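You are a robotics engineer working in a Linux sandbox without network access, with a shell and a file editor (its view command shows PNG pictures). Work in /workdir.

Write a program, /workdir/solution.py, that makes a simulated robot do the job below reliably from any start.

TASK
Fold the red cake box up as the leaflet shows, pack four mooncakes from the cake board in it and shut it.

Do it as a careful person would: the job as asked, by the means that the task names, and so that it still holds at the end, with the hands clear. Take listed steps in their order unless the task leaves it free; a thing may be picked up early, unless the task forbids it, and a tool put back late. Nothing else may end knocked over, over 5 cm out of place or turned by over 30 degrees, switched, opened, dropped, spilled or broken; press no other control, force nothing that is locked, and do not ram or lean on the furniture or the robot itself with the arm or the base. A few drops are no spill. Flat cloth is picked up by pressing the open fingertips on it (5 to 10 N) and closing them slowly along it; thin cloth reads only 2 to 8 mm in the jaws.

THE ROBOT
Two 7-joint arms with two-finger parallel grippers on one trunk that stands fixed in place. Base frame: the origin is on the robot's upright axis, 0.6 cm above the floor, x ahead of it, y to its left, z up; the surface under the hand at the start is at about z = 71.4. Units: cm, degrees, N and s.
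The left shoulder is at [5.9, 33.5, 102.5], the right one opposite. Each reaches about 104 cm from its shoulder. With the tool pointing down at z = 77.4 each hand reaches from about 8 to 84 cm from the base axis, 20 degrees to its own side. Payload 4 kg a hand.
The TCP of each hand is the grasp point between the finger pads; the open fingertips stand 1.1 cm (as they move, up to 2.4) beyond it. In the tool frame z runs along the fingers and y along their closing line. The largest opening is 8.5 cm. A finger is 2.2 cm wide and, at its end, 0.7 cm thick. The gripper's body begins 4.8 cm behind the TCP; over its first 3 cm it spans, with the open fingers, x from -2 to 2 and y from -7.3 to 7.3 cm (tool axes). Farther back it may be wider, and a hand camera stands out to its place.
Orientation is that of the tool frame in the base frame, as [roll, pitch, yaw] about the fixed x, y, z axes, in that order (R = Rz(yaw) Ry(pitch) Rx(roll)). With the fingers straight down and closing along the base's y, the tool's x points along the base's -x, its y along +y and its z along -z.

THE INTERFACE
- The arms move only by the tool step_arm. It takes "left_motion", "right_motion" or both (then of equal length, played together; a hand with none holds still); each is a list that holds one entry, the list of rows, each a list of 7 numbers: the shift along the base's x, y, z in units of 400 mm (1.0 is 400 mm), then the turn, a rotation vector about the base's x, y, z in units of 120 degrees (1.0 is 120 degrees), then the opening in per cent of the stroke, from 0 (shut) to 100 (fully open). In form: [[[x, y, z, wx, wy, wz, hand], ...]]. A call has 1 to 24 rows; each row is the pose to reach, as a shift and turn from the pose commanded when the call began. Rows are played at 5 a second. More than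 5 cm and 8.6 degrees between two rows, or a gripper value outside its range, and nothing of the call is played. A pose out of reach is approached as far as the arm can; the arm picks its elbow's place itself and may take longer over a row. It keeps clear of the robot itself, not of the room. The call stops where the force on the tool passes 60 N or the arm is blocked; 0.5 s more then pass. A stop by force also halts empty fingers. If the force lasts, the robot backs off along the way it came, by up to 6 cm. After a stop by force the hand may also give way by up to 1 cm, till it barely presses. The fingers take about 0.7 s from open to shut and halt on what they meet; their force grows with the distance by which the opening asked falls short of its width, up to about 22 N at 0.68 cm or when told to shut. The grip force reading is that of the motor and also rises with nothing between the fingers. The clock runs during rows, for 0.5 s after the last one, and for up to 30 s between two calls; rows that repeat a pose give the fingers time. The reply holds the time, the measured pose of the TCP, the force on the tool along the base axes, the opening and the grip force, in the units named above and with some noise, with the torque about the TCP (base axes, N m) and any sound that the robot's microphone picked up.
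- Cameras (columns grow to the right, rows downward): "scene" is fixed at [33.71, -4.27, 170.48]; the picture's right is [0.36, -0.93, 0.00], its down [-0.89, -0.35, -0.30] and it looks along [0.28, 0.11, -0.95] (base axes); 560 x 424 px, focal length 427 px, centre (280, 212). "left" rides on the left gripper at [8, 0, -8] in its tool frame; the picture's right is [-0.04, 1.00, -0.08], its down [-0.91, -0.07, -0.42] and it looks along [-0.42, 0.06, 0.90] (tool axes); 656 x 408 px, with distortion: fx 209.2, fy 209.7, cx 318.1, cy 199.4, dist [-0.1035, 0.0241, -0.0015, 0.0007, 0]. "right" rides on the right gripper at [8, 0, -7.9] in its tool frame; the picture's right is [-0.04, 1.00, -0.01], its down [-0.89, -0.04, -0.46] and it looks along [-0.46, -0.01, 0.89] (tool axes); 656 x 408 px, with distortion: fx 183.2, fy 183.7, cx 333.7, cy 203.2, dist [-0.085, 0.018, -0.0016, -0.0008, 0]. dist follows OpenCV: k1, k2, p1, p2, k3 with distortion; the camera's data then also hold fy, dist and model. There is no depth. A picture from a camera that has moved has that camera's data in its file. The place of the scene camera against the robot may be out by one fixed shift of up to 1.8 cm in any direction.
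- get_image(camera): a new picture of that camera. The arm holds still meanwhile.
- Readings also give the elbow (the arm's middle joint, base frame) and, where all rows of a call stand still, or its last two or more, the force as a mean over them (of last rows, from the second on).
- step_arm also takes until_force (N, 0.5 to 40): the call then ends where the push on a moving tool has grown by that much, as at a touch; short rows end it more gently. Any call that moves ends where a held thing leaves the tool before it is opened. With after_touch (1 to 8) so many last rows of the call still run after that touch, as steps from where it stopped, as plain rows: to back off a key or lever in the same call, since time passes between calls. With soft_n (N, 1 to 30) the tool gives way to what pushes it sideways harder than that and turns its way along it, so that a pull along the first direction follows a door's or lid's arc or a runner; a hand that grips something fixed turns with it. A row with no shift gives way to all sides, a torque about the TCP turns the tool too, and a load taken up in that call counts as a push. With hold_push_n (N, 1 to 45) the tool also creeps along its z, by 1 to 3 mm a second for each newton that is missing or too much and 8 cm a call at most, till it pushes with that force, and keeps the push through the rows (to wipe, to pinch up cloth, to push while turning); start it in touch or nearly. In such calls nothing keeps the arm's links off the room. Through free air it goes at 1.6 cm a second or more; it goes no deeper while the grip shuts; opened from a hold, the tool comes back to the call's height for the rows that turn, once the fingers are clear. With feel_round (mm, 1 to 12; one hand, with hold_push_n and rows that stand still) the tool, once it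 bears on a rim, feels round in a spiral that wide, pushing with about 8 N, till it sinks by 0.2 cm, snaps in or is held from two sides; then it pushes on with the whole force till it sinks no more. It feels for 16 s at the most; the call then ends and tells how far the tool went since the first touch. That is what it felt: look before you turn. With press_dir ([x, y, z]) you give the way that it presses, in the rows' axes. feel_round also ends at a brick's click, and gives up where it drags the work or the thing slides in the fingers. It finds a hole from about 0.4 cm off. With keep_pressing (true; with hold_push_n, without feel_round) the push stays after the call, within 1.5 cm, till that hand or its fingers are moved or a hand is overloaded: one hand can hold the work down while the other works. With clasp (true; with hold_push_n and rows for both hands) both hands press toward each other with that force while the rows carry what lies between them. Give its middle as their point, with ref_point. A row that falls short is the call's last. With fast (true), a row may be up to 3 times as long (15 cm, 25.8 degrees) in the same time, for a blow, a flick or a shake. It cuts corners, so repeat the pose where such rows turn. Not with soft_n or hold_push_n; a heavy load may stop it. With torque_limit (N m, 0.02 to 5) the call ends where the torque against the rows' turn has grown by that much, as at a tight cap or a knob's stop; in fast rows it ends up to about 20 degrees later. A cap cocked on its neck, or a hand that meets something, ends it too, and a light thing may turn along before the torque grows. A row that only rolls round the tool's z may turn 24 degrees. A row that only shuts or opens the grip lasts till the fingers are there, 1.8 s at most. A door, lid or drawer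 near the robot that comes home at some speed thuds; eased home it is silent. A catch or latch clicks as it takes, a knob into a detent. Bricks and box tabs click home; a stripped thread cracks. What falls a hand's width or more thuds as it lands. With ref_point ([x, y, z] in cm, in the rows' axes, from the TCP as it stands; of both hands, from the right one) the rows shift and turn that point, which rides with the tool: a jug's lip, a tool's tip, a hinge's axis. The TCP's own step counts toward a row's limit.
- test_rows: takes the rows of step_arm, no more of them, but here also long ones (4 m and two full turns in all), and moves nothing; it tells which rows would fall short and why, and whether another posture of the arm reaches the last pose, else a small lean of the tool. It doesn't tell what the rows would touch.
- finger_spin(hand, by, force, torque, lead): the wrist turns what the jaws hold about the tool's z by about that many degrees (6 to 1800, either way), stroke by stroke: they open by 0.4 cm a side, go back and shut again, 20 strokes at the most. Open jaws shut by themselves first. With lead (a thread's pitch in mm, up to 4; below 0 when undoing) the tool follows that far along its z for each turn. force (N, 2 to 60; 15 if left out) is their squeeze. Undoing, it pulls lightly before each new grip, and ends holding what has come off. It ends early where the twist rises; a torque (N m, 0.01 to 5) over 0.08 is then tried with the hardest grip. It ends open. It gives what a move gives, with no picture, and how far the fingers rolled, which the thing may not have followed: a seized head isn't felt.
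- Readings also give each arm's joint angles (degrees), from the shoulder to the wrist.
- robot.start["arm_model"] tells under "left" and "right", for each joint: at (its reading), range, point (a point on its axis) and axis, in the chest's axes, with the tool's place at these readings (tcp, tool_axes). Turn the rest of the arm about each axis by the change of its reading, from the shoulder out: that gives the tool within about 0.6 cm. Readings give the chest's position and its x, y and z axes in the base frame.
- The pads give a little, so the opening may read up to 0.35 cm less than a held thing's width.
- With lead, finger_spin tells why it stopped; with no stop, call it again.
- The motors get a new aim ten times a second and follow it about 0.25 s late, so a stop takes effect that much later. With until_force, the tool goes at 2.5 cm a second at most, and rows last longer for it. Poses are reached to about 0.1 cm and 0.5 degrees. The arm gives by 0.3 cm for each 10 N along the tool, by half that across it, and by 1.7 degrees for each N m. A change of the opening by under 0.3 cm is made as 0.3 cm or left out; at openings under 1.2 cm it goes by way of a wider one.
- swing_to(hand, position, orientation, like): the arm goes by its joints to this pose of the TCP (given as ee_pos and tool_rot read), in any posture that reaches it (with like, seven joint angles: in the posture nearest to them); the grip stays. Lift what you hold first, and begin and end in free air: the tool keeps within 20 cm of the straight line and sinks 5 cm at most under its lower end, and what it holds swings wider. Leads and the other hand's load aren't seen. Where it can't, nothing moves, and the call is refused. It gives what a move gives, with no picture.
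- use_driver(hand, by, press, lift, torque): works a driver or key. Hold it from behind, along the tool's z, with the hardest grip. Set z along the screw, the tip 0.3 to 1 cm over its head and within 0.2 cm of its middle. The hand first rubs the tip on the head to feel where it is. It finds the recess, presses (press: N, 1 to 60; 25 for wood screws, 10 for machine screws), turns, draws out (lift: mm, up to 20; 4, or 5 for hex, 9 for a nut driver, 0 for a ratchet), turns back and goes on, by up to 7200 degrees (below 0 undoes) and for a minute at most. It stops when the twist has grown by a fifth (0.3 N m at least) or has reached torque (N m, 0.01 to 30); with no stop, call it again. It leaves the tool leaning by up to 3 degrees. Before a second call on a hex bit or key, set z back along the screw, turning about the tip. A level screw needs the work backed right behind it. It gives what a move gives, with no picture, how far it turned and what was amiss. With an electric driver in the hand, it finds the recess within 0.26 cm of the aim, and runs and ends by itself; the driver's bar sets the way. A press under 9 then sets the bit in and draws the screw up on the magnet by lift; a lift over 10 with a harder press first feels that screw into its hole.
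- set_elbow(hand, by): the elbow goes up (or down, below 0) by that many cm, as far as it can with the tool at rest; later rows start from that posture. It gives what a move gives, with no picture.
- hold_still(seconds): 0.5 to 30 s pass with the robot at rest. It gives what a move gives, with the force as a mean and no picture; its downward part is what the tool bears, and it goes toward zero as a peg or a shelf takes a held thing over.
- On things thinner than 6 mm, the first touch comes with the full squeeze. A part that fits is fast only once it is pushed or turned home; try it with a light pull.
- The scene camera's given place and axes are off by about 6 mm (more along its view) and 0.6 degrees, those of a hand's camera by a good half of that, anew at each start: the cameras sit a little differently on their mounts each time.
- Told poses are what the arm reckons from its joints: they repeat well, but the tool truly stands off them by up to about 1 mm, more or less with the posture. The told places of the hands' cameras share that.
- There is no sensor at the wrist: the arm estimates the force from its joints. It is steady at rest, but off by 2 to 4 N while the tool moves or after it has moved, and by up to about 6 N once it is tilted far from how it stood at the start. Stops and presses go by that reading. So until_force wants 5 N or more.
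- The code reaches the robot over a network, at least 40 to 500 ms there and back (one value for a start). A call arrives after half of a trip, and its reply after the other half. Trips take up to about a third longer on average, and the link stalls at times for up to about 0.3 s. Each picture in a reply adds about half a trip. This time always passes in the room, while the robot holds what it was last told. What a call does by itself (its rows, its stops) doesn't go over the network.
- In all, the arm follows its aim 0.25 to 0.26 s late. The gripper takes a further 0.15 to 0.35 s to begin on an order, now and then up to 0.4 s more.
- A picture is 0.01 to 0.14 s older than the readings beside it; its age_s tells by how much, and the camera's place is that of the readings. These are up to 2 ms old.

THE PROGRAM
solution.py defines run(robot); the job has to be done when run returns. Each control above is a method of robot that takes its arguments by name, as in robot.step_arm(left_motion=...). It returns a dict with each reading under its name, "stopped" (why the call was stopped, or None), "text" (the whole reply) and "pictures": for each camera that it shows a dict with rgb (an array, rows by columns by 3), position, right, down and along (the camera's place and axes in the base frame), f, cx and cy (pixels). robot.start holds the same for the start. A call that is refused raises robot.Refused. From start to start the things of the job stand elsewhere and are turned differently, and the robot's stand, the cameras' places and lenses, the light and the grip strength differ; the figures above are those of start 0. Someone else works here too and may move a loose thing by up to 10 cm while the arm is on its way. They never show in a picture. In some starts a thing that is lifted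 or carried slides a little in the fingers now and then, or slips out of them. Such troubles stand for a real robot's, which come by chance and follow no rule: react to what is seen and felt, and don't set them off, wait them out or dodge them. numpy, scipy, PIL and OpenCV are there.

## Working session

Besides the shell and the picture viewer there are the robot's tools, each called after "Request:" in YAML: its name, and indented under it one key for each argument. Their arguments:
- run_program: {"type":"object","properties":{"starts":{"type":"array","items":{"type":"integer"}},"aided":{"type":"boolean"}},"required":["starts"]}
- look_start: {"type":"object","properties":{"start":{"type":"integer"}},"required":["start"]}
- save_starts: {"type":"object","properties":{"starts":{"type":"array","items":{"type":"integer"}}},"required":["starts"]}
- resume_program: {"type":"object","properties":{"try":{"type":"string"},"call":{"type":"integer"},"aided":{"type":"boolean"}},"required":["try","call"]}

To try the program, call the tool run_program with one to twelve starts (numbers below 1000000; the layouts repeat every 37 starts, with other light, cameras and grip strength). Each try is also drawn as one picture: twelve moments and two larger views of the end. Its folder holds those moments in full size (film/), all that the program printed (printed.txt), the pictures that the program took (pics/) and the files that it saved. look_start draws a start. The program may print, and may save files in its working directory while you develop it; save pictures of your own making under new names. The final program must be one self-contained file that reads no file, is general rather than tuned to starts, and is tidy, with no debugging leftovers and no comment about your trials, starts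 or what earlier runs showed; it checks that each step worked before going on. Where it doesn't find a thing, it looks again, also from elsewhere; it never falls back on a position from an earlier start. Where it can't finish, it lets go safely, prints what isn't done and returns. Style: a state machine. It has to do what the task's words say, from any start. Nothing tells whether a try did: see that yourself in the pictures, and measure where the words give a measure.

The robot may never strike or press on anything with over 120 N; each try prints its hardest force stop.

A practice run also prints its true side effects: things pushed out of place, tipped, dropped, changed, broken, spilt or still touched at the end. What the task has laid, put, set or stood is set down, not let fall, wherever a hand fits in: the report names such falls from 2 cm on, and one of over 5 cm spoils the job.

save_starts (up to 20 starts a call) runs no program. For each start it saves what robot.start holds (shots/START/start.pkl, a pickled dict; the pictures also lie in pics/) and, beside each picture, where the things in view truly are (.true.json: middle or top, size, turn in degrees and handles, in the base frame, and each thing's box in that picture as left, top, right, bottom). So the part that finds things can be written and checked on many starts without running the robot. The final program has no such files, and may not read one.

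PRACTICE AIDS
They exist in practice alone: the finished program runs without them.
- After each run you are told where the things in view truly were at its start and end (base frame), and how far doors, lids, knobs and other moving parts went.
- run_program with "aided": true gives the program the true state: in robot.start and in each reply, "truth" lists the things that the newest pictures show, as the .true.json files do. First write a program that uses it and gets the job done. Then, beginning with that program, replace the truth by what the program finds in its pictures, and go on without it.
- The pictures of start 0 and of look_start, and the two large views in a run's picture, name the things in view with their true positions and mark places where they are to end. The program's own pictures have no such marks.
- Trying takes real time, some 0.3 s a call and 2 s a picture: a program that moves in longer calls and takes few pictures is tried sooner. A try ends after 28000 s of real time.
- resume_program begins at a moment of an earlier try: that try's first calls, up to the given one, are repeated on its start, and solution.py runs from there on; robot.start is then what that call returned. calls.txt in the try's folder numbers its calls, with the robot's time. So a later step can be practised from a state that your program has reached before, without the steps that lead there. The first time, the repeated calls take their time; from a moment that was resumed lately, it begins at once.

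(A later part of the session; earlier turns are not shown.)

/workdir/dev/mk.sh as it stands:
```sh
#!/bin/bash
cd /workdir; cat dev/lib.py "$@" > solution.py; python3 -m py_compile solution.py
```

```bash
cd /workdir && cat src/p6_lid.py src/p7_pack.py src/p8_run.py
```

```text
class Lid(Workplace):
    """The states that raise the lid, fold its wings and flap, and shut it: pictures 6 to 8."""

    def from_the_left(self, point, roll=0):
        """A rotation that lays the left hand's fingers low, so that they get under the lid."""
        ex = self.box.ex
        return self.arms.in_reach(LEFT, point, turn(ex, -roll) @ leaning(upright(ex), -ex, 55), Z)

    def raise_lid(self):
        """Tip the tray by its front wall, put a finger under the lifted lid and push that upright."""
        arms = self.arms
        self.in_work = {'back': range(0, 61, 10)}

        def pinch(z, gap=0, tilt=0):
            foot, tipped = self.box.point(2.5, -8.3, 0), turn(self.box.ex, tilt)
            rotation = arms.in_reach(RIGHT, foot, upright(-self.box.ex), self.box.ey)
            return Pose(foot + tipped @ (0.5 * self.box.ey + z * Z), tipped @ rotation, gap)

        def low(x, y, z):
            return Pose(box.point(x, y, z), self.from_the_left(box.point(x, y, z)))

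        def arc(angle, x=-8.7):
            below = np.interp(angle, [35, 90], [2.6, 1.4])
            return low(x, *((END_Y, CARD / 2) + 14 * polar(angle) + below * polar(angle - 90)))

        self.approach(RIGHT, lambda: pinch(11, 3))
        arms.travel(RIGHT, pinch(9, 3), pinch(1, 3), step=1.5)
        arms.move(RIGHT, pinch(1), dwell=4)
        require(0.6 < arms.opening(RIGHT) < 1.3, 'the front wall is not between the fingers')
        box = self.look(LEFT)
        arms.travel(LEFT, low(-15, 19, 8))
        arms.move(RIGHT, *(pinch(1, tilt=tilt) for tilt in range(3, 22, 3)))
        arms.travel(LEFT, low(-8.5, 19, 7), step=2)
        arms.move(RIGHT, *(pinch(1, tilt=tilt) for tilt in range(18, -1, -2)), pinch(0.6))
        arms.move(LEFT, *map(arc, range(39, 89, 7)), step=1.5)
        arms.wait(3)
        arms.move(LEFT, *map(arc, (75, 60, 45, 35)), arc(35, -15), step=2)
        arms.move(RIGHT, pinch(0.8, 3), dwell=3)
        self.lift_off(RIGHT)
        require(self.inspect({'back': 35})['back'] > 20, 'the lid is not up')

    def fold_wing(self, hand):
        """Put a finger under the wing, press the lid down beside it and fold the wing over."""
        arms, holder, name = self.arms, OTHER[hand], hand + ' wing'
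        self.in_work = {name: range(0, 101, 20), 'back': range(15, 56, 10)}
        slid = np.zeros(3)

        def at(u, z, lean=35):
            outward = self.outward(hand)
            rotation = leaning(upright(-outward), outward, lean)
            point = self.box.point(0, 20.5, z) + (WING_X + u) * outward + slid
            return arms.reaching(hand, point, rotation, 1, rotation[:, 0])

        def arc(angle):
            radius = np.interp(angle, [50, 90, 150], [1.9, 2.4, 2.7])
            return at(*behind_panel(radius, angle), np.interp(angle, [60, 110], [35, 20]))

        def press(angle, height=1):
            point = box.point(0, *((END_Y, height) + 12 * polar(angle)))
            away = unit(self.outward(holder) + 0.7 * unit((arms.shoulders[holder] - point) * (1, 1, 0)))
            return arms.reaching(holder, point, out_of_the_way(holder, away))

        box = self.approach(hand, lambda: at(7, 9))
        top = box['back'] + 15
        arms.travel(hand, at(7, 8), at(6, 3), at(1.3, 1.5), step=2)
        arms.travel(holder, press(top, 6), press(top))
        arms.move(holder, *map(press, np.linspace(top, 0, 11)), press(0, -1.5), step=0.8)
        slid = (arms.measured(holder).tip - press(0).tip) * (1, 1, 0)
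        arms.move(hand, *map(arc, range(55, 176, 8)), step=0.7)
        arms.wait(4)
        arms.move(hand, *map(arc, (140, 115, 90, 70)), at(7, 9, 20), step=1.5)
        arms.move(holder, *map(press, np.linspace(0, top, 11)), press(top, 6), step=1.1)
        require(self.inspect({name: 90})[name] > 65, f'the {name} is not folded in')

    def fold_flap(self):
        """Draw the lid upright by its flap, grip the flap by its faces and bend it over."""
        arms = self.arms
        self.in_work = {'flap': range(0, 81, 20), 'back': range(15, 66, 10)}
        box = self.hold_floor(RIGHT, (2, 0), self.box.ex)
        slant = leaning(upright(box.ex), -box.ex, 15)

        def hook(angle, gap=8, above=0):
            """The far finger's pad just behind the flap's edge."""
            point = box.point(-1, *((END_Y, above - 1.9) + 23 * polar(angle)))
            rotation = arms.in_reach(LEFT, point - gap / 2 * box.ey, slant, box.ex)
            return Pose(point + rotation[:, 1] * gap / 2, rotation, gap)

        def face(angle, fold, gap=0, radius=1.4):
            point = (END_Y, CARD / 2) + (WALL + LID) * polar(angle) + radius * polar(angle + fold)
            point += max(gap - CARD, 0) / 2 * polar(angle + fold + 90)
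            return Pose(box.point(-1, *point), turn(box.ex, angle + fold - 90) @ slant, gap)

        start = box['back'] + 0.8 * box['lid'] - 8
        arms.travel(LEFT, hook(start, above=13).shifted(-12 * box.ex - 8 * box.ey), hook(start, above=11))
        arms.move(LEFT, *(hook(a, np.interp(a, [50, 86], [8, 3])) for a in np.linspace(start, 86, 11)), step=2)
        for gap in (2, 1, 0):
            arms.move(LEFT, face(87, 3, gap), dwell=2)
        require(0.1 < arms.opening(LEFT) < 0.6, 'the flap is not between the fingers')
        arms.move(LEFT, *(face(np.interp(f, [3, 70, 92], [87, 35, 32]), f) for f in np.linspace(9, 92, 15)), step=2)
        arms.move(LEFT, *(face(*step) for step in np.linspace((34, 85), (48, 52), 5)), step=2)
        arms.move(LEFT, face(48, 52, 2), dwell=4)
        arms.move(LEFT, face(48, 52, 2, 8), face(48, 52, 2, 8).shifted(-14 * box.ex - 8 * box.ey), step=2)
        self.lift_off(RIGHT)
        require(self.inspect({'flap': 45})['flap'] > 20, 'the flap is not folded')

    def shut_lid(self):
        """Bring the lid down with the left hand, while the right one tucks the flap in."""
        arms = self.arms
        self.in_work = {'back': range(30, 91, 15), 'lid': range(0, 91, 10), 'flap': (45, 90)}
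        slant = leaning(upright(-self.box.ey), self.box.ex, 15)
        box = self.hold(RIGHT, (-2, -7.9, 4.6), leaning(slant, -self.box.ey, 20), 0.8, -1)
        pinned = arms.aim[RIGHT]

        def sweep(angle, x=-4):
            """One finger leads the lid; as that comes down, the other one backs the back wall."""
            wall = np.interp(angle, [0, 48, 90, 125, 140, 180, 183], [0, 48, 80, 85, 90, 90, 92])
            lead = (END_Y + np.interp(angle, [110, 150], [0.55, 0]), 0) + WALL * polar(wall) + behind_panel(7.3, angle)
            lead += 4 * (polar(min(angle, 90)) - (0, 1))
            gap, roll = np.interp(angle, [40, 110], [0, STROKE]), np.interp(angle, [100, 150], [0, 34])
            if angle > 150:
                along, down = 8.7 - lead[0], lead[1] - 3
                gap, roll = np.hypot(along, down), np.degrees(np.arctan2(down, along))
            point = box.point(x, *(lead + gap / 2 * polar(-roll)))
            return Pose.by_corner(point, self.from_the_left(point, roll), -1, gap)

        def tuck(angle, droop, radius=2.5):
            """The finger on the flap, which droops from the lid's edge by this angle."""
            point = (END_Y + 0.2, WALL) + LID * polar(angle) + behind_panel(radius, 180 + droop)
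            return arms.reaching(RIGHT, box.point(-3, *point), leaning(slant, -box.ey, 5), -1)

        start = np.clip(box['back'] + box['lid'] - 16, 16, 140)
        arms.travel(LEFT, sweep(start, -13).shifted(7 * Z), sweep(start, -12))
        arms.move(LEFT, sweep(start, -6), *map(sweep, np.arange(start + 5, 130, 10)), step=1.5)
        arms.move(LEFT, sweep(140), sweep(152), step=0.7)
        arms.move(RIGHT, pinned.shifted(1.6 * Z), pinned.shifted(2.7 * Z - 1.6 * box.ey), step=0.5)
        arms.move(RIGHT, pinned.shifted(5 * Z - 4 * box.ey), tuck(152, 10, 6), tuck(152, -10, 4), tuck(152, 0))
        arms.move(RIGHT, *(tuck(152, droop) for droop in range(10, 71, 10)), step=0.5)
        for angle, droop in ((156, 90), (162, 102), (168, 104)):
            arms.move_both({LEFT: sweep(angle), RIGHT: tuck(angle, droop)}, 4)
        arms.move(LEFT, sweep(174), step=0.4)
        require(arms.give(LEFT)[2] < 1.2, 'the lid does not go down')
        arms.move(RIGHT, pinned.shifted(1.7 * Z - 1.1 * box.ey), pinned.shifted(5 * Z - 4 * box.ey), step=0.5)
        arms.move(LEFT, sweep(180), sweep(181), step=0.4, dwell=3)
        arms.move(LEFT, sweep(181).shifted(3 * Z), step=0.5)
        arms.move(LEFT, sweep(181).shifted(10 * Z), step=2)
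        self.lift_off(RIGHT)
        arms.wait(5)
        box = self.inspect({'back': 90, 'lid': 90, 'flap': 90})
        require(box['back'] + box['lid'] > 174 and box['flap'] > 65, 'the lid is not shut')


class Packing(Workplace):
    """The state that packs the cakes, one at a time, with the right hand."""

    SLOTS = vec((-3.2, 3.5), (3.2, 3.5), (-3.2, -2.95), (3.2, -2.95))
    WALLS = along_outline([(-7.5, -7.3), (7.5, -7.3), (7.5, 7.7), (-7.5, 7.7)], 0.5)[0]
    CAKE_LOOKOUTS = ((62, -18), (46, -24), (40, -8), (68, 2), (56, -32))
    GENTLE_GRIP, GRIP_STEP = 2.2, 2.5
    sample_cake = None
    rounds = 0

    def in_box(self, point):
        return np.all(abs((point - self.box.origin) @ self.box.axes[:, :2]) < SIDE_X)

    def see_cakes(self):
        """The cakes that the right hand's camera shows, wherever they stand."""
        view, table_z = self.view(RIGHT), self.box['z']
        height = table_z + BOARD + CAKE_HEIGHT / 2
        self.sample_cake = self.sample_cake or next(iter(spot_cakes(view, height)), None)
        if not self.sample_cake:
            return []
        board, cakes = np.median(self.sample_cake.surroundings, 0), []
        for patch in spot_cakes(view, height, self.sample_cake.colour):
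            on_board = np.mean(np.linalg.norm(patch.surroundings - board, axis=1) < 0.15) > 0.1
            base = CARD if self.in_box(patch.place) else BOARD * on_board
            cakes.append(measure_cake(view, vec(*patch.place[:2], table_z + base)))
        return cakes

    def search_cakes(self):
        for x, y in self.CAKE_LOOKOUTS:
            self.arms.travel(RIGHT, self.arms.reaching(RIGHT, vec(x, y, self.box['z'] + 22), upright(-X)))
            cakes = [cake for cake in self.see_cakes() if not self.in_box(cake.foot)]
            if cakes:
                return cakes
        raise Setback('there is no further cake in sight')

    def look_into_box(self):
        """The free slots, the cakes in the box, and those of them that are off the slots."""
        self.park(LEFT)
        box = self.look(LEFT)
        self.arms.travel(RIGHT, self.arms.reaching(RIGHT, box.point(4, 0, 17), upright(-box.ex)))
        cakes = [cake for cake in self.see_cakes() if self.in_box(cake.foot)]
        slots = placed(self.SLOTS, box.pose)[0]
        distances = np.array([np.linalg.norm(slots - cake.foot[:2], axis=1) for cake in cakes]).reshape(-1, 4)
        seated = distances < 1.3
        return self.SLOTS[~seated.any(0)], cakes, [c for c, s in zip(cakes, seated.any(1)) if not s]

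    def plan_grip(self, cake, cakes):
        """The awkwardness and rotation of the best grip on a cake: pads level, fingers clear."""
        rims = [other.foot[:2] + CAKE_RADIUS * ROUND for other in cakes if other is not cake]
        obstacles = np.vstack([placed(self.WALLS, self.box.pose)[0], *rims])

        def rated(azimuth):
            rotation = self.arms.in_reach(RIGHT, cake.foot + 9 * Z, upright(heading(azimuth)))
            fingers = cake.foot + np.outer((-1, 1), rotation[:, 1]) * (CAKE_RADIUS + 1.2)
            room = np.linalg.norm(fingers[:, None, :2] - obstacles, axis=-1).min()
            return max(2.8 - room, 0) ** 2 + (6 * rotation[2, 1]) ** 2 + abs(azimuth - 45) / 300, rotation

        return min(map(rated, range(-45, 136, 10)), key=first)

    def around(self, foot, rotation, gap):
        """The pose that has the pads on either side of a cake which stands at foot."""
        return Pose(foot + CAKE_HEIGHT / 2 * Z + 0.5 * rotation[:, 2], rotation, gap)

    def take_cake(self, choice, cakes):
        """Close the fingers, little by little, on the one of choice that is the easiest to get at."""
        arms = self.arms
        notch = self.GRIP_STEP * FULL_SQUEEZE / max(arms.squeeze(RIGHT), 20)
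        cake = min(choice, key=lambda c: self.plan_grip(c, cakes)[0] + np.linalg.norm(c.foot - self.box.origin) / 40)
        for _ in range(TRIES):
            rotation, before = self.plan_grip(cake, cakes)[1], cake.foot
            arms.travel(RIGHT, self.around(before + 9 * Z, rotation, STROKE))
            cakes = self.see_cakes()
            require(cakes, 'the cake has gone')
            cake = min(cakes, key=lambda c: np.linalg.norm(c.foot - before))
            if np.linalg.norm(cake.foot - before) < 1.5:
                break
        else:
            raise Setback('the cake does not stay in its place')
        width = np.clip(2 * cake.radius + 0.65, 4.7, 5.5)
        arms.move(RIGHT, self.around(cake.foot - 5 * rotation[:, 2], rotation, width + 1.2), dwell=2)
        arms.travel(RIGHT, self.around(cake.foot, rotation, width + 1.2), step=0.8)
        for gap in np.arange(width + 0.3, width - 1.3, -notch):
            arms.move(RIGHT, *(self.around(cake.foot, rotation, g) for g in (gap + 0.5, gap)), dwell=2)
            if arms.squeeze(RIGHT) > self.GENTLE_GRIP:
                return cake
        raise Setback('there is no cake between the fingers')

    def carry_in(self, cake, slot):
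        """Carry the cake low over the table, lift it over the wall and set it down in the slot."""
        arms = self.arms
        _, taken, gap = arms.aim[RIGHT]
        rotation = arms.in_reach(RIGHT, self.box.point(*slot, 4), upright(unit(self.box.ey - self.box.ex)))
        dip = CAKE_RADIUS * np.linalg.norm((rotation @ taken[2])[:2])

        def over(x, y, z, wider=0):
            return self.around(self.box.point(x, y, z), rotation, gap + wider)

        if self.in_box(cake.foot):
            arms.move(RIGHT, arms.aim[RIGHT].shifted(3.6 * Z), over(*slot, 4), step=1, carrying=True)
        else:
            lifted = self.around(vec(*cake.foot[:2], self.box['z'] + 4.8), taken, gap)
            arms.move(RIGHT, lifted, step=1, carrying=True)
            arms.move(RIGHT, over(13, slot[1], 4.8 + dip), step=2.5, carrying=True)
            self.look(LEFT)
            arms.move(RIGHT, over(11, slot[1], 5.3 + dip), over(4, slot[1], 5.3 + dip), over(*slot, 4 + dip),
                      step=2, carrying=True)
        arms.move(RIGHT, over(*slot, CARD - 0.1), step=0.6, dwell=1)
        arms.move(RIGHT, over(*slot, CARD - 0.1, 0.8), dwell=3)
        arms.move(RIGHT, arms.aim[RIGHT].shifted(-8 * rotation[:, 2]), step=1.5)

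    def put_back(self, grip):
        above = (pose.shifted((self.box['z'] + 7 - pose.tip[2]) * Z) for pose in (self.arms.aim[RIGHT], grip))
        self.arms.move(RIGHT, *above, grip, step=1)

    def pack_cakes(self):
        free, inside, astray = self.look_into_box()
        if not len(free):
            return None
        self.rounds += 1
        require(self.rounds <= 3 * len(self.SLOTS), 'the cakes do not get into their places')
        cakes = inside if astray else self.search_cakes()
        cake = self.take_cake(astray or cakes, cakes)
        grip = self.arms.aim[RIGHT]
        try:
            self.carry_in(cake, free[0])
        except Setback as trouble:
            if not isinstance(trouble, Slipped):
                self.put_back(grip)
            raise
        return AGAIN


class Job(Survey, Tray, Lid, Packing):
    """The state machine. A state that meets a setback lets go, looks again and has another try."""

    def states(self):
        return {
            'find the box': self.find_box,
            'feel the table': self.feel_table,
            'map the table': self.map_table,
            'fold one side up': self.fold_first_side,
            'turn the box to the hands': partial(self.slide_box, FOR_WALLS, FOR_FRONT, FOR_LID),
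            'fold the other side up': self.fold_second_side,
            'fold the right front ear in': partial(self.fold_ear, RIGHT, 'front'),
            'fold the right back ear in': partial(self.fold_ear, RIGHT, 'back'),
            'fold the left front ear in': partial(self.fold_ear, LEFT, 'front'),
            'fold the left back ear in': partial(self.fold_ear, LEFT, 'back'),
            'make room for the front': partial(self.slide_box, FOR_FRONT, FOR_LID),
            'fold the front wall up': self.fold_front,
            'roll the inner wall in': self.roll_inner_wall,
            'make room for the lid': partial(self.slide_box, FOR_LID, FOR_PACKING),
            'raise the lid': self.raise_lid,
            'fold the left wing in': partial(self.fold_wing, LEFT),
            'fold the right wing in': partial(self.fold_wing, RIGHT),
            'fold the flap': self.fold_flap,
            'bring the box to the cakes': partial(self.slide_box, FOR_PACKING),
            'pack the cakes': self.pack_cakes,
            'shut the lid': self.shut_lid,
        }

    def run(self):
        actions = self.states()
        order = [*actions, DONE]
        state, setbacks = order[0], 0
        while state != DONE:
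            try:
                if self.in_work:
                    self.inspect()
                if actions[state]() != AGAIN:
                    state = order[order.index(state) + 1]
                setbacks, self.in_work = 0, {}
            except (Setback, self.robot.Refused) as trouble:
                print(f'Setback at "{state}": {trouble}')
                self.let_go()
                setbacks += 1
                if setbacks == TRIES:
                    print('Not done:', '; '.join(order[order.index(state):-1]))
                    return
        print('The box is folded, packed and shut.')


def run(robot):
    Job(robot).run()
```

```bash
cd /workdir && cat src/p1_vision.py src/p1_x_cakes.py src/p2_table.py src/p9_dev.py
```

```text
# ------------------------------------------------------------------------------------ vision

class View:
    """A hand camera's picture. mount is the camera's shift and turn against its told place."""

    def __init__(self, picture, mount):
        self.rgb = np.asarray(picture['rgb'], np.float32)
        self.told = vec(*picture['position']), vec(*(picture[k] for k in ('right', 'down', 'along')))
        self.focal = vec(picture['f'], picture['fy'])
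        self.centre = vec(picture['cx'], picture['cy'])
        self.dist = vec(*picture['dist'])
        self.set_mount(mount)
        red, green, blue = np.log(cv2.GaussianBlur(self.rgb, (0, 0), 0.7) + 6).transpose(2, 0, 1)
        self.chroma = np.stack([red - green, blue - green], -1)
        self.redness = self.chroma @ np.float32([1, 0.25])
        self.dark = np.maximum(red, green) < np.percentile(red, 80) - 0.85
        self.set_red_level(0.65)

    def set_mount(self, mount):
        position, axes = self.told
        self.eye = position + mount[:3] @ axes
        self.axes = Rotation.from_rotvec(np.radians(mount[3:])).as_matrix() @ axes

    def set_red_level(self, level):
        """Score each pixel: 1 for the box's red, 0 for a gripper's black, -1 for all else."""
        self.red_level = level
        self.score = np.where(self.redness > level, 1, np.where(self.dark, 0, -1)).astype(np.float32)

    def project(self, points):
        local = (points - self.eye) @ self.axes.T
        x, y = np.moveaxis(local[..., :2] / np.maximum(local[..., 2:], 0.5), -1, 0).clip(-3, 3)
        k1, k2, p1, p2, k3 = self.dist
        r2 = x * x + y * y
        gain = 1 + r2 * (k1 + r2 * (k2 + r2 * k3))
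        bent = [x * gain + 2 * p1 * x * y + p2 * (r2 + 2 * x * x),
                y * gain + 2 * p2 * x * y + p1 * (r2 + 2 * y * y)]
        return np.stack(bent, -1) * self.focal + self.centre

    def aimed_at(self, height):
        """Where the camera's axis comes down to this height."""
        return self.eye + self.axes[2] * (height - self.eye[2]) / self.axes[2, 2]

    def colours(self, image, points, outside=np.nan):
        """What an image of several channels holds where these points of the room appear."""
        pixels = self.project(points)
        return np.stack([sample(c, pixels, outside) for c in np.moveaxis(image, -1, 0)], -1)

    def silhouette(self, box):
        mask = np.zeros(self.score.shape, np.uint8)
        for rim in box.rims(self.eye)[0]:
            cv2.fillPoly(mask, [np.round(self.project(rim) * 8).astype(np.int32)], 1, shift=3)
        return mask.astype(np.float32)

    def outline(self, box):
        """The model's rim points that lie on its silhouette: index, pixel and outward normal."""
        points, directions = map(np.vstack, box.rims(self.eye))
        pixels = self.project(points)
        normals = unit(self.project(points + 0.05 * directions) - pixels + 1e-9)[:, ::-1] * (1, -1)
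        steps = vec(-8, -2.5, 2.5, 8)[:, None, None]
        covered = sample(self.silhouette(box), pixels + steps * normals, np.nan)
        step = covered[:2].mean(0) - covered[2:].mean(0)
        index = np.flatnonzero(abs(step) > 0.8)
        return index, pixels[index], normals[index] * np.sign(step[index, None])

    def match_edges(self, box, span):
        """Pair the model's outline with the nearest red edges, up to span pixels away.

        Gives index, edge pixel and normal of each pair, and how many points lie in plain sight.
        """
        index, pixels, normals = self.outline(box)
        steps = np.arange(-span - 3, span + 4.0)
        lines = pixels[:, None] + steps[:, None] * normals[:, None]
        over = sample(self.redness, lines, np.nan) - self.red_level
        dark = sample(self.dark.astype(np.float32), lines, 1) > 0.5
        crossing = ((over[:, :-5] > 0) & (over[:, 2:-3] > 0) & (over[:, 3:-2] <= 0)
                    & (over[:, 5:] <= 0) & ~dark[:, 5:])
        at = np.where(crossing, abs(steps[2:-3] + 0.5), np.inf).argmin(1) + 2
        rows = np.flatnonzero(crossing.any(1))
        inner, outer = over[rows, at[rows]], over[rows, at[rows] + 1]
        offset = steps[at[rows]] + inner / (inner - outer)
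        in_sight = np.count_nonzero(~dark[:, span + 6] | crossing.any(1))
        return index[rows], pixels[rows] + offset[:, None] * normals[rows], normals[rows], in_sight

    def misfit(self, box, match):
        index, edges, normals, _ = match
        pixels = self.project(np.vstack(box.rims(self.eye)[0])[index])
        return ((pixels - edges) * normals).sum(1)

    def agreement(self, box):
        """The share of the model's visible outline that lies on a red edge of the picture."""
        match = self.match_edges(box, 4)
        return np.count_nonzero(abs(self.misfit(box, match)) < 3) / max(match[3], 25)


def sample(image, pixels, outside=0.0, order=1):
    return ndimage.map_coordinates(image, [pixels[..., 1], pixels[..., 0]], order=order, cval=outside)


def search_pose(view, box, shift, twist, step):
    """Try poses within shift and twist of the box's; keep the one that best covers the red."""
    rims, directions = box.rims(view.eye)
    inside = np.vstack([(0.6 * rim + 0.4 * rim.mean(0))[::5] for rim in rims])
    points = np.vstack(rims)[::2]
    across = unit(np.cross(np.vstack(directions)[::2], points - view.eye)) * step
    beside = np.vstack([points + across, points - across])
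    beside = beside[sample(view.silhouette(box), view.project(beside), 1) == 0]
    local = (np.vstack([inside, beside]) - box.origin) @ box.axes
    weights = np.r_[np.ones(len(inside)), -np.ones(len(beside))]
    shifts = np.arange(-shift, shift + 0.01, step)
    best, best_score = box.pose, -np.inf
    for yaw in np.arange(-twist, twist + 0.01, 4 * step):
        poses = box.pose + lattice(shifts, shifts, [yaw]).reshape(-1, 3)
        heights = np.broadcast_to(local[:, 2:] + box['z'], (len(poses), len(local), 1))
        pixels = view.project(np.concatenate([placed(local, poses), heights], -1))
        scores = sample(view.score, pixels, order=0) @ weights
        if scores.max() > best_score:
            best, best_score = poses[scores.argmax()], scores.max()
    return box.moved_to(best)


def search_folds(views, box, ranges):
    """Try the fold angles in ranges (crease -> angles); keep those that best cover the red."""
    def merit(angles):
        surprise = sum(abs(angle - box[name]) for name, angle in zip(ranges, angles))
        guess = box.changed(zip(ranges, angles))
        return sum((view.silhouette(guess) * view.score).sum() for view in views) - 2 * surprise

    return box.changed(zip(ranges, max(itertools.product(*ranges.values()), key=merit)))


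def refine(views, box, doubts, mount=None, spans=(14, 8, 4, 3)):
    """Fit the values named in doubts (name -> how far off it may be) to the red edges.

    With a mount given, the camera's mount is fitted too. Gives the box and the mount.
    """
    prior = vec(*(box[name] for name in doubts))
    sigma = vec(*doubts.values())
    if mount is not None:
        prior, sigma = np.r_[prior, mount], np.r_[sigma, np.full(6, 0.5)]

    def unpack(offsets):
        values = prior + offsets * sigma
        if mount is not None:
            for view in views:
                view.set_mount(values[len(doubts):])
        return box.changed(zip(doubts, values))

    def residuals(offsets, matches):
        guess = unpack(offsets)
        return np.concatenate([v.misfit(guess, m) for v, m in zip(views, matches)])

    offsets = np.zeros(len(prior))
    for span in spans:
        matches = [view.match_edges(unpack(offsets), span) for view in views]
        errors = residuals(offsets, matches)
        slopes = np.array([residuals(offsets + 1e-3 * d, matches) - errors
                           for d in np.eye(len(prior))]) * 1e3
        step = np.zeros(len(prior))
        for scale in np.geomspace(span, span / 4, 6):
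            weighted = slopes / (1 + ((errors + step @ slopes) / scale) ** 2) / (3 * span)
            step = -np.linalg.solve(weighted @ slopes.T + np.eye(len(prior)), weighted @ errors + offsets)
        offsets += step
    return unpack(offsets), (prior + offsets * sigma)[len(doubts):]


POSE_DOUBT = {'x': 3, 'y': 3, 'yaw': 10}


def learn_red_level(view, box):
    """The redness that parts the flat blank from the table round it."""
    mask = view.silhouette(box) > 0
    card = ndimage.binary_erosion(mask, iterations=5) & ~view.dark
    table = ndimage.binary_dilation(mask, iterations=20) & ~mask & ~view.dark
    if not (card.any() and table.any()):
        return view.red_level
    return (np.median(view.redness[card]) + np.median(view.redness[table])) / 2


def find_blank(view, table_z):
    """Search the whole table under this camera for the flat blank."""
    lit = view.redness[~view.dark]
    view.set_red_level((np.median(lit) + np.percentile(lit, 97)) / 2)
    middle = view.aimed_at(table_z)
    across = np.degrees(np.arctan2(view.axes[0, 1], view.axes[0, 0])) + 90
    box = search_pose(view, Box(x=middle[0], y=middle[1], z=table_z, yaw=across), 34, 180, 2)
    box = search_pose(view, box, 2, 8, 1)
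    view.set_red_level(learn_red_level(view, box))
    box = refine([view], box, {**POSE_DOUBT, 'z': 2})[0]
    return box.changed({'yaw': wrap(box['yaw'] + 90) - 90})


CAKE_RADIUS, CAKE_HEIGHT, BOARD = 2.5, 2.6, 1.2
ROUND = polar(np.arange(0, 360, 15)).T
Cake = collections.namedtuple('Cake', 'foot radius')
Patch = collections.namedtuple('Patch', 'place colour surroundings')


def spot_cakes(view, height, colour=None):
    """Find round patches of a cake's size at this height, the clearest first.

    With no colour given, a patch has to be golden brown against something pale.
    """
    span = np.arange(-36, 36, 0.4)
    cells = lattice(span, span, [0])[:, :, 0] + view.aimed_at(height)
    chroma = view.colours(view.chroma, cells)

    def ring(radius):
        return np.array([np.roll(chroma, step, (0, 1)) for step in np.round(ROUND * radius / 0.4).astype(int)])

    def unlike(a, b):
        return np.clip(np.linalg.norm(a - b, axis=-1) / 0.2 - 0.5, 0, 1)

    inner, outer = ring(1.6), ring(3.7)
    own = np.median(inner, 0)
    score = unlike(outer, own).mean(0) - unlike(inner, own).mean(0) / 3
    score -= ndimage.uniform_filter(1 - abs(sample(view.score, view.project(cells), order=0)), 18) / 2
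    if colour is None:
        redder, bluer = np.moveaxis(own - outer, -1, 0)
        pale = np.clip(np.minimum(redder, -2 * bluer - redder) / 0.2, 0, 1).mean(0)
        score -= np.maximum(0.8 - pale, 0) / 2
    else:
        score -= np.maximum(np.linalg.norm(own - colour, axis=-1) - 0.12, 0)
    score, found = np.nan_to_num(score), []
    while score.max() > 0.8:
        i, j = np.unravel_index(score.argmax(), score.shape)
        near = np.linalg.norm(cells - cells[i, j], axis=-1) < 4
        found.append(Patch(cells[near & (score > score[i, j] - 0.1)].mean(0), own[i, j], outer[:, i, j]))
        score[near] = 0
    return found


def measure_cake(view, foot):
    """Fit an upright cylinder to the outline of the cake that stands at about this place."""
    radius, steps = CAKE_RADIUS, np.arange(-1.2, 1.21, 0.05)
    spokes = np.column_stack([polar(np.arange(0, 360, 5)).T, np.zeros(72)])
    terms = np.column_stack([spokes[:, :2], np.ones(72)])
    for _ in range(3):
        rim = foot + radius * spokes
        rim[:, 2] += CAKE_HEIGHT * (((rim - view.eye) * spokes).sum(1) > 0)
        chroma = view.colours(view.chroma, rim[:, None] + steps[:, None] * spokes[:, None], 0)
        slope = np.linalg.norm(ndimage.gaussian_filter(chroma, (1, 2, 0), order=(0, 1, 0)), axis=-1)
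        offsets, weights = steps[(slope / (1 + steps ** 2)).argmax(1)], slope.max(1) / slope.max()
        shift = optimize.least_squares(lambda p: weights * (terms @ p - offsets), np.zeros(3),
                                       loss='soft_l1', f_scale=0.05).x
        foot, radius = foot + vec(*shift[:2], 0), radius + shift[2]
    return Cake(foot, radius)


# --------------------------------------------------------------------------------- the table

# What a stretch of the work asks of the box's place, as points of the box frame: where there
# must be table underneath, where it must be bare, and where each arm's wrist has to get to.
Needs = collections.namedtuple('Needs', 'support room wrists')
FOR_WALLS = Needs([(-14, -4), (14, -4), (0, -10)],
                  [(17, -14), (18, -7), (18, 0), (18, 7), (17, 14), (-18, 0)],
                  {LEFT: [(-8, 13)], RIGHT: [(8, 13)]})
FOR_FRONT = Needs([(0, -20.5), (-8, -9), (8, -9)],
                  [(13, -10), (11, -19)],
                  {LEFT: [(-10, 12)], RIGHT: [(0, -8), (0, -19), (14, 8)]})
FOR_LID = Needs([(-8, -11), (8, -11)],
                [(15, 0), (18, 10), (22, 16), (22, 22), (16, 26), (-16, 26), (-26, 25)],
                {LEFT: [(-15, 20)], RIGHT: [(15, 20)]})
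FOR_PACKING = Needs([(-8, -11), (8, -11)], [(14, -4), (14, 4), (-26, 24)], {LEFT: [(-15, 20)], RIGHT: [(-8, 6)]})
BLANK_OUTLINE = along_outline([(7.5, -17.4), (12, -13), (12, 12), (10.7, 26), (5.6, 31.2), (-5.6, 31.2),
                               (-10.7, 26), (-12, 12), (-12, -13), (-7.5, -17.4)], 2.5)[0]
FOOTPRINT = np.vstack([BLANK_OUTLINE, lattice([-5, 5], np.arange(-9, 25, 8)).reshape(-1, 2)])


class TableMap:
    """The room that the table offers, in cells of 1 cm: its bare top and its front edge."""

    CORNER = vec(5, -55)
    CELLS = lattice(np.arange(120), np.arange(145)) + CORNER

    def __init__(self, views, box):
        points = np.dstack([self.CELLS, np.full(self.CELLS.shape[:2], box['z'])])
        blank = self.paint([placed(BLANK_OUTLINE, box.pose)[0]])
        away = ndimage.distance_transform_edt(~blank)
        votes = np.zeros(blank.shape)
        for view in views:
            colour = view.colours(np.dstack([view.chroma, view.score]), points)
            chroma, seen = colour[..., :2], abs(colour[..., 2]) > 0.5
            ring = seen & (away > 1) & (away < 6)
            if ring.sum() > 50:
                wood = np.median(chroma[ring], 0) / (np.median(chroma[ring], 0) ** 2).sum()
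                wooden = (chroma @ wood > 0.65) & (abs(chroma @ (wood[::-1] * (1, -1))) < 0.3)
                votes += seen * np.where(wooden, 1, -0.9)
        labels, _ = ndimage.label(ndimage.binary_opening((votes > 0) | (away <= 1), iterations=3))
        bare = labels == np.median(labels[blank])
        self.edge = self.front_edge(bare, votes < 0)
        free = ndimage.binary_opening(bare | (self.depth(self.CELLS) < 3), iterations=5)
        self.clearance = ndimage.distance_transform_edt(free) - ndimage.distance_transform_edt(~free)

    def paint(self, polygons):
        mask = np.zeros(self.CELLS.shape[:2], np.uint8)
        for polygon in polygons:
            cv2.fillPoly(mask, [np.round(polygon - self.CORNER).astype(np.int32)[:, ::-1]], 1)
        return mask > 0

    def front_edge(self, bare, other):
        """The straight line (normal and distance) along which the bare top is seen to begin."""
        rows, columns = bare.argmax(0), np.arange(bare.shape[1])
        starts = np.column_stack([rows, columns])[(rows > 2) & other[rows - 2, columns]] + self.CORNER
        if len(starts) < 20:
            raise Setback("the table's front edge is not in sight")
        normals = polar(np.arange(-50, 51)).T
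        distances = normals @ starts.T
        support = (abs(distances[:, :, None] - distances[:, None]) < 0.8).sum(2)
        i, j = np.unravel_index(support.argmax(), support.shape)
        return normals[i], distances[i, j]

    def depth(self, points):
        """How far points lie behind the table's front edge."""
        return points @ self.edge[0] - self.edge[1]

    def room(self, points):
        """How far points lie from anything that stands on or beside the table."""
        return sample(self.clearance, (points - self.CORNER)[..., ::-1])

    def crowding(self, points, poses):
        return (np.maximum(2.5 - self.room(placed(points, poses)), 0) ** 2).sum(1)

    def awkwardness(self, poses, needs, shoulders):
        """How badly each pose of the box suits these needs."""
        poses = np.atleast_2d(poses)
        cost = (((poses - (48, 10, -88)) / (14, 20, 12)) ** 2).sum(1) + np.maximum(46 - poses[:, 0], 0) ** 2
        cost += 10 * (np.maximum(-self.depth(placed(needs.support, poses)), 0) ** 2).sum(1)
        cost += 4 * (self.crowding(needs.room, poses) + self.crowding(FOOTPRINT, poses))
        for hand, wrists in needs.wrists.items():
            places = placed(wrists, poses)
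            stretch = np.linalg.norm(places - shoulders[hand][:2], axis=-1) - REACH + 2
            crossing = SIGN[hand] * places[..., 1] - 20
            cost += (np.maximum(stretch, 0) ** 2 / 20 + np.maximum(crossing, 0) ** 2 / 3).sum(1)
        return cost

    def best_pose(self, needs, shoulders):
        """The pose that suits the first of the needs, and the later ones as far as it can."""
        poses = lattice(np.arange(40, 75), np.arange(-4, 36), np.arange(-110, -54, 3)).reshape(-1, 3)
        first, *later = (self.awkwardness(poses, n, shoulders) for n in needs)
        return poses[np.argmin(first + sum(np.minimum(c, c.min() + 4) for c in later))]

    def route(self, start, goal):
        """Poses by which the box slides from start to goal, on the table and clear of things."""
        cell = vec(2, 2, 5)
        low, high = np.minimum(start, goal) - 8 * cell, np.maximum(start, goal) + 8 * cell
        grid = lattice(*map(np.arange, low, high, cell))
        poses = grid.reshape(-1, 3)
        toll = (1 + 3 * self.crowding(FOOTPRINT, poses)
                + np.maximum(-self.depth(placed(BLANK_OUTLINE, poses)), 0).mean(1) / 2
                + 3 * np.maximum(10 - self.depth(poses[:, :2]), 0) ** 2
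                + np.maximum(abs(poses[:, 0] - 54) - 16, 0) ** 2)
        nodes = np.arange(len(poses)).reshape(grid.shape[:3])
        steps = lattice(*[(-1, 0, 1)] * 3).reshape(-1, 3).astype(int)
        heads = np.array([np.roll(nodes, step, (0, 1, 2))[1:-1, 1:-1, 1:-1].ravel() for step in steps])
        tails = np.broadcast_to(nodes[1:-1, 1:-1, 1:-1].ravel(), heads.shape)
        lengths = np.linalg.norm(steps, axis=1)[:, None] * toll[heads]
        graph = sparse.csr_matrix((lengths.ravel(), (tails.ravel(), heads.ravel())), (len(poses),) * 2)
        node, last = (np.linalg.norm((poses - p) / cell, axis=1).argmin() for p in (start, goal))
        onward = csgraph.dijkstra(graph, indices=last, return_predecessors=True)[1]
        path = [start]
        while node != last:
            node = onward[node]
            path.append(poses[node])
        return [*ndimage.uniform_filter1d(vec(*path, goal), 3, axis=0)[1:-2], goal]




# ======================= development hooks
import pickle, os, traceback
np.set_printoptions(precision=2, suppress=True, linewidth=220)
TN = {'front wall': 'front', 'wall top': 'rim', 'inner wall': 'inner', 'back wall': 'back', 'lid flap': 'flap', 'left lid wing': 'left wing', 'right lid wing': 'right wing'}
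def short(n): return ''.join(w[0] for w in n.split()).upper() if ' ' in n else n[:2]
class Spy:
    def __init__(s, r): s.r = r; s.start = r.start; s.Refused = r.Refused; s.n = 0; s.th = {}; s.cakes = []; s.pics = []; s.log = []
    def __getattr__(s, k):
        def f(**kw):
            rep = getattr(s.r, k)(**kw); s.n += 1
            if k == 'get_image':
                s.pics.append((kw['camera'], s.n, rep['pictures'][kw['camera']]['position']))
                t = rep.get('truth') or []
                if isinstance(t, dict): t = t.get('things', t)
                s.cakes = [q for q in t if q['name'] == 'mooncake']
                for q in t: n = q['name'].replace('red cake box ', ''); s.th[TN.get(n, n)] = q
            else:
                s.th = {}; s.pics = []
                t = [l for l in rep['text'].split('\n') if not l.startswith(('left_', 'right_', 'chest', 'time'))]
                t = [l for l in t if re.search('stopped|reach|heard|clear|short|block', l)]
                if t: print(f'   [{s.n}] !!', ' | '.join(t)[:260])
            return rep
        return f
def truth_pose(th):
    PIV = {'left side': (-7.65, 0), 'right side': (7.65, 0), 'front': (0, -8.15), 'back': (0, 8.15)}
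    m = [v for k, v in PIV.items() if k in th]; w = [th[k]['pivot'][:2] for k in PIV if k in th]
    if 'red cake box' in th: m.append((0, 0)); w.append(th['red cake box']['centre'][:2])
    if len(m) < 2: return None
    m = np.array(m, float); w = np.array(w); mc = m - m.mean(0); wc = w - w.mean(0)
    a = np.degrees(np.arctan2((mc[:, 0] * wc[:, 1] - mc[:, 1] * wc[:, 0]).sum(), (mc * wc).sum()))
    return vec(*(w.mean(0) - turn(Z, a)[:2, :2] @ m.mean(0)), a)
_look = Workplace.look; _agree = View.agreement; AG = []
def agreement(v, b): a = _agree(v, b); AG.append(a); return a
View.agreement = agreement
def look(self, *hands, **kw):
    r = self.robot; prior = self.box; AG.clear(); r.pics = []; loose = set(self.loose)
    try: return _look(self, *hands, **kw)
    finally:
        tp = truth_pose(r.th); b = self.box; ang = {k: v['now'] for k, v in r.th.items() if 'now' in v}
        err = '' if tp is None else 'err %s %.1f' % ((b.pose - tp)[:2] @ b.axes[:2, :2], wrap(b['yaw'] - tp[2]))
        show = [k for k in PANELS if k in (kw.get('folds') or ()) or abs(ang.get(k, b[k]) - b[k]) > 8]
        print(f' [{r.n}] look', ''.join(h[0] for h in hands), np.round(b.pose, 1), err, 'ag', np.round(AG, 2), ' '.join(f"{short(k)}={b[k]:.0f}/{ang.get(k, np.nan):.0f}" for k in show), ('TILT %s' % r.th['red cake box']['tilt']) if r.th.get('red cake box', {}).get('tilt') else '')
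        r.log.append(dict(n=r.n, pics=r.pics, prior=prior.state, fit=b.state, kw=kw, loose=loose, pose=tp, ang=ang, mounts=dict(self.mounts), levels=dict(self.red_levels)))
Workplace.look = look
_see = Packing.see_cakes
def see_cakes(self):
    r = self.robot; r.pics = []; got = _see(self); T = [vec(*q['centre']) for q in r.cakes]; txt = []
    for c in got:
        q = min(r.cakes, key=lambda q: np.linalg.norm(q['centre'][:2] - c.foot[:2]), default=None)
        txt.append('%s' % np.round(c.foot, 1) if q is None else '%s dD%.1f' % (np.round(c.foot - vec(*q['centre'][:2], q['foot_top_z'][0]), 1), 2 * c.radius - q['size'][0]))
    print(f' [{r.n}] cakes {len(got)}/{len(T)}', ' '.join(txt), 'IN', *[np.round((t - self.box.origin) @ self.box.axes, 1) for t in T if self.in_box(t)])
    r.log.append(dict(n=r.n, pics=r.pics, fit=self.box.state, cakes=r.cakes, sample=self.sample_cake and tuple(self.sample_cake), mounts=dict(self.mounts), levels=dict(self.red_levels)))
    if CHEAT: got += [Cake(vec(*q['centre'][:2], q['foot_top_z'][0]), 2.3) for q in r.cakes if self.in_box(vec(*q['centre'])) and all(np.linalg.norm(q['centre'][:2] - c.foot[:2]) > 2 for c in got)]
    return got
Packing.see_cakes = see_cakes
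CHEAT = False
_play = Arms.play
PEEK = set(); NOW = [0]; SHOWN = {}; JOB = []
def play(self, paths, **kw):
    try: return _play(self, paths, **kw)
    finally:
        r = self.robot; b = JOB[0].box
        for h in paths:
            g = self.give(h); q = self.reply[h + '_joint angles']; tip = self.measured(h).tip
            if b: tip, g = (tip - b.origin) @ b.axes, g @ b.axes
            print(f'      .[{r.n}] {h[0]}', np.round(tip, 1), 'give', g, 'gap', self.opening(h), self.reply[h + '_grip_force'], '# q', np.round(q).astype(int), 'el', np.round(self.reply[h + '_elbow']).astype(int))
        if NOW[0] in PEEK and tip[2] < 10:
            r.get_image(camera=h); t = r.th.get('red cake box', {}); tp = truth_pose(r.th)
            print('      >', '' if tp is None else np.round(np.r_[(tp - b.pose)[:2] @ b.axes[:2, :2], wrap(tp[2] - b['yaw'])], 1), t.get('tilt') or '', ' '.join(f"{short(k)}={v['now']:.0f}" for k, v in sorted(r.th.items()) if 'now' in v and abs(v['now'] - SHOWN.get(k, 0)) > 1.5 and not SHOWN.update({k: v['now']})))
Arms.play = play
_states = Job.states
def states(self):
    acts = _states(self); out = {}
    for i, (k, f) in enumerate(acts.items()):
        def g(i=i, k=k, f=f):
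            print(f'=== {i} {k} (after call {self.robot.n})'); snap(self, i); NOW[0] = i
            try: res = f()
            except Setback:
                if i in PEEK: raise RuntimeError(traceback.format_exc().split('\n')[-2]) from None
                raise
            if 'calib' in k or 'map' in k: print('   mounts', self.mounts, self.red_levels, 'z %.2f' % self.box['z'], self.robot.th.get('red cake box', {}).get('centre'), 'edge', self.table.edge)
            return res
        if FROM <= i <= TO: out[k] = g
    return out
def snap(self, i):
    d = {k: v for k, v in vars(self).items() if k not in ('robot', 'arms', 'box', 'table', 'sample_cake')}
    if not os.path.exists(f'state{i}.pkl'): pickle.dump((d, self.box and self.box.state, self.table and vars(self.table), self.robot.n), open(f'state{i}.pkl', 'wb'))
Job.states = states
def run(robot):
    spy = Spy(robot); job = Job(spy); JOB.append(job)
    if STATE:
        d, b, t, spy.n = pickle.load(open(f'/workdir/runs/{STATE}/state{FROM}.pkl', 'rb')); vars(job).update(d); job.box = Box(**b)
        if t: job.table = TableMap.__new__(TableMap); vars(job.table).update(t)
    try: job.run(); snap(job, TO + 1); print('=== end after call', spy.n)
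    except Exception: t = traceback.format_exc().split('\n'); print(*t[-2 if 'Setback' in t[-2] else -7:], sep='\n')
    finally:
        pickle.dump(spy.log, open('looks.pkl', 'wb')); print(' ' * 3000)
```

```bash
cd /workdir && cat tools/log.sh; cat tools/peek.sh; cat mk.sh; tools/log.sh 058_start16 | tail -40 | cut -c1-220
```

```text
#!/bin/bash
# log.sh RUNDIR [pattern-to-drop] ; Q=1 keeps joints
grep -v '^ *$' /workdir/runs/$1/printed.txt | grep -v "${2:-^      [.>]}" | if [ -z "$Q" ]; then sed 's/ # q.*//'; else cat; fi | sed 's/  */ /g; s/\[ /[/g; s/ \]/]/g; s/; the commanded pose.*//; s/, approached as far as the arm can//; s/ (1 is at the shoulder)//' | cut -c1-${W:-170}
#!/bin/bash
# peek.sh RUN STATE SKIP : moves with the truth after each on one line
/workdir/tools/log.sh $1 zzz | sed -n "/=== $2 /,\$p" | tail -n +${3:-1} | grep -v "left the tool$" | awk '/^ >/{printf " %s",$0;next}{printf "\n%s",$0}' | sed 's/give //; s/gap //; s/^ \.\[[0-9]*\]//; s/\b0\././g' | cut -c1-150
#!/bin/bash
# mk.sh            -> final program ; mk.sh FROM TO [STATE] [TRIES] -> with dev hooks
cd /workdir
if [ -z "$1" ]; then cat src/p[0-8]_*.py > solution.py; else cat src/p[0-9]_*.py > solution.py; echo "FROM, TO, STATE = $1, $2, '$3'" >> solution.py; echo "PEEK = [$4]" >> solution.py; fi
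python3 -m py_compile solution.py
 [430] look l [47. 12.7 -86.7] err [0.11 -0.17] 0.6 ag [0.84 0.84] 
 [432] cakes 3/4 [-0.1 -0.1 -0.1] dD0.0 [-0.2 -0. -0.1] dD0.0 [-0. -0. -0.1] dD-0.0 IN [-3.1 3.6 1.7] [3.2 3.6 1.7] [-3.2 -2.8 1.7]
 [434] cakes 1/4 [-0. 0.9 -0.1] dD-1.6 IN [-3.1 3.6 1.7] [3.2 3.6 1.7] [-3.2 -2.8 1.7]
 [436] cakes 1/4 [-0.1 -0.2 -0.1] dD-0.5 IN [-3.1 3.6 1.7] [3.2 3.6 1.7] [-3.2 -2.8 1.7]
 [438] cakes 1/4 [-0.1 -0. -0.1] dD-0.6 IN [-3.1 3.6 1.7] [3.2 3.6 1.7] [-3.2 -2.8 1.7]
 [458] look l [47. 12.6 -86.7] err [0.14 -0.18] 0.6 ag [0.94] RW=85/93 
=== 19 pack the cakes (after call 462)
 [464] look l [47. 12.6 -86.8] err [0.12 -0.19] 0.5 ag [0.91] RW=85/93 
 [466] cakes 4/4 [-0.1 -0. -0.1] dD-0.0 [-0. -0.1 -0.1] dD-0.1 [-0.2 -0. -0.1] dD0.0 [-0. -0. -0.1] dD0.1 IN [-3.2 3.6 1.7] [3.2 3.7 1.7] [-3.2 -2.8 1.7] [3.2 -2.8 1.7]
=== 20 shut the lid (after call 466)
 [469] look l [46.9 12.6 -86.8] err [0.14 -0.28] 0.5 ag [0.85] 
 [472] look l [46.9 12.6 -86.9] err [0.12 -0.27] 0.4 ag [0.84 0.84] 
 [493] look lr [47.1 12.7 -87.4] err [0.05 -0.02] -0.1 ag [0.9 0.9] ba=55/nan li=47/52 fl=45/35 
Setback at "shut the lid": the lid is not shut
 [499] look lr [47.1 12.7 -87.4] err [0.07 -0.05] -0.0 ag [0.86 0.88] ba=54/nan li=47/52 fl=45/35 
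=== 20 shut the lid (after call 499)
 [502] look l [46.9 12.7 -87.] err [0.1 -0.28] 0.4 ag [0.87] fl=45/35 
 [505] look l [47. 12.7 -86.8] err [0.09 -0.18] 0.6 ag [0.84 0.84] 
 [514] !! stopped in row 4 (left hand): the force on the tool passed its limit at 60 N (the readings are from after the stop)
Setback at "shut the lid": stopped in row 4 (left hand): the force on the tool passed its limit at 60 N (the readings are from after the stop)
 [521] look lr [47.1 12.5 -88.3] err [0.15 -0.04] -0.2 ag [0.85 0.88] ba=54/nan li=46/52 fl=45/46 RBE=90/103 
=== 20 shut the lid (after call 521)
 [524] look l [47.1 12.6 -87.9] err [0.11 -0.08] 0.2 ag [0.84 0.84] 
 [527] look l [47.1 12.6 -87.9] err [0.08 -0.02] 0.3 ag [0.83 0.83] RBE=90/103 
Setback at "shut the lid": the lid does not go down
 [538] !! stopped in row 10 (left hand): the force on the tool passed its limit at 60 N (the readings are from after the stop)
The right hand could not draw back all the way: stopped in row 10 (left hand): the force on the tool passed its limit at 60 N (the readings are from after the stop)
 [545] look lr [47.2 12.3 -90.2] err [0.16 -0.05] -0.2 ag [0.88 0.88] ba=54/nan li=47/52 fl=45/35 RBE=90/156 
=== 20 shut the lid (after call 545)
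 [548] look l [47.2 12.3 -89.8] err [0.15 -0.13] 0.1 ag [0.87] fl=45/35 
 [551] look l [47.2 12.3 -89.7] err [0.12 -0.05] 0.2 ag [0.87] RBE=90/156 
 [561] !! stopped in row 1 (left hand): the force on the tool passed its limit at 60 N (the readings are from after the stop)
Setback at "shut the lid": stopped in row 1 (left hand): the force on the tool passed its limit at 60 N (the readings are from after the stop)
 [568] look lr [47.3 12. -91.8] err [0.14 0.01] 0.1 ag [0.83 0.87] ba=54/nan li=46/52 fl=90/46 RBE=90/104 
=== 20 shut the lid (after call 568)
 [571] look l [47.3 12. -91.8] err [0.11 0.01] 0.1 ag [0.8 0.8] fl=90/46 
 [574] look l [47.4 12. -91.7] err [0.09 0.06] 0.1 ag [0.79 0.79] RBE=90/104 
Setback at "shut the lid": the lid does not go down
Not done: shut the lid
=== end after call 588
```

```bash
cd /workdir && tools/log.sh 058_start16 zzz | awk '/=== 20/{c++} c==1' | cut -c1-200 | head -40; ls runs/058_start16 runs/058_start16/film
```

```text
=== 20 shut the lid (after call 466)
 .[467] l [-19.8 0.1 16.8] give [0.21 -0.03 -0.2] gap 0.0 42.3
 .[468] r [-1.9 -8.9 11.7] give [0.15 0.04 0.08] gap 0.0 42.0
 [469] look l [46.9 12.6 -86.8] err [0.14 -0.28] 0.5 ag [0.85] 
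 .[470] r [-1.9 -9. 5.] give [0.06 -0.07 0.03] gap 0.0 41.7
 .[471] r [-1.9 -8.9 4.1] give [0.09 0.02 0.65] gap 0.0 41.6
 [472] look l [46.9 12.6 -86.9] err [0.12 -0.27] 0.4 ag [0.84 0.84] 
 .[473] l [-11.3 23.5 1.8] give [0.08 0.04 -0.19] gap 0.0 41.6
 .[474] l [-3.3 9.3 10.1] give [0.08 0.01 -0.19] gap 8.53 0.2
 .[475] l [-3.3 5.8 6.1] give [0.07 0.03 -0.18] gap 8.53 0.1
 .[476] r [-1.8 -10.6 6.3] give [0.14 -0.03 0.16] gap 0.0 41.4
 .[477] r [-2.9 -8.8 11.8] give [0.07 -0.05 0.12] gap 0.0 41.9
 .[478] r [-2.9 -7.3 9.3] give [0.08 -0.04 0.07] gap 0.0 41.7
 .[479] l [-3.3 5.6 5.9] give [0.1 0.04 -0.14] gap 8.53 0.2
 .[479] r [-2.9 -7. 8.3] give [0.07 -0.17 0.18] gap 0.0 41.6
 .[480] l [-3.3 5.4 5.5] give [0.07 0.02 -0.19] gap 8.53 0.2
 .[480] r [-2.9 -6.9 6.8] give [0.07 -0.01 0.17] gap 0.0 42.1
 .[481] l [-3.2 5.3 5.3] give [0.14 0.07 -0.14] gap 8.53 0.2
 .[481] r [-2.9 -7.2 5.4] give [0.07 0.04 0.3] gap 0.0 41.9
 .[482] l [-3.3 5.1 4.8] give [0.07 0.07 -0.2] gap 8.14 0.2
 .[483] r [-1.9 -12.9 8.6] give [0.11 0. 0.16] gap 0.0 41.6
 .[484] l [-3.2 5.1 4.9] give [0.16 0.16 0.31] gap 8.21 1.7
 .[485] l [-3.3 5. 7.4] give [0.07 0.04 -0.18] gap 8.14 0.0
 .[486] l [-3.3 4.9 14.5] give [0.11 0.02 -0.15] gap 8.14 0.0
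 .[487] r [-1.9 -12.9 11.] give [0.1 0. 0.16] gap 0.0 41.6
 .[488] r [-1.8 -13. 12.1] give [0.16 -0.06 0.12] gap 0.0 41.7
 .[490] l [-19.9 0.1 16.8] give [0.09 0.02 -0.22] gap 0.0 41.6
 .[491] r [20. -2.1 17.2] give [0.13 -0.03 0.16] gap 0.0 41.1
 [493] look lr [47.1 12.7 -87.4] err [0.05 -0.02] -0.1 ag [0.9 0.9] ba=55/nan li=47/52 fl=45/35 
Setback at "shut the lid": the lid is not shut
 .[494] l [-19.8 -0.3 25.1] give [0.13 -0.01 -0.22] gap 0.0 41.5
 .[495] r [20.2 -2.2 25.8] give [0.07 0.01 0.17] gap 0.0 41.9
 .[496] l [-19.9 -0.1 16.7] give [0.09 0.04 -0.26] gap 0.0 41.4
 .[497] r [20. -1.9 17.1] give [0.06 -0.01 0.08] gap 0.0 42.0
 [499] look lr [47.1 12.7 -87.4] err [0.07 -0.05] -0.0 ag [0.86 0.88] ba=54/nan li=47/52 fl=45/35 
runs/058_start16:
calls.txt
film
film.png
looks.pkl
pics
printed.txt
solution.py
state0.pkl
state1.pkl
state10.pkl
state11.pkl
state12.pkl
state13.pkl
state14.pkl
state15.pkl
state16.pkl
state17.pkl
state18.pkl
state19.pkl
state2.pkl
state20.pkl
state21.pkl
state3.pkl
state4.pkl
state5.pkl
state6.pkl
state7.pkl
state8.pkl
state9.pkl

runs/058_start16/film:
00_0s.png
01_54s.png
02_99s.png
03_141s.png
04_205s.png
05_285s.png
06_397s.png
07_554s.png
08_762s.png
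09_892s.png
10_1045s.png
11_1180s.png
```

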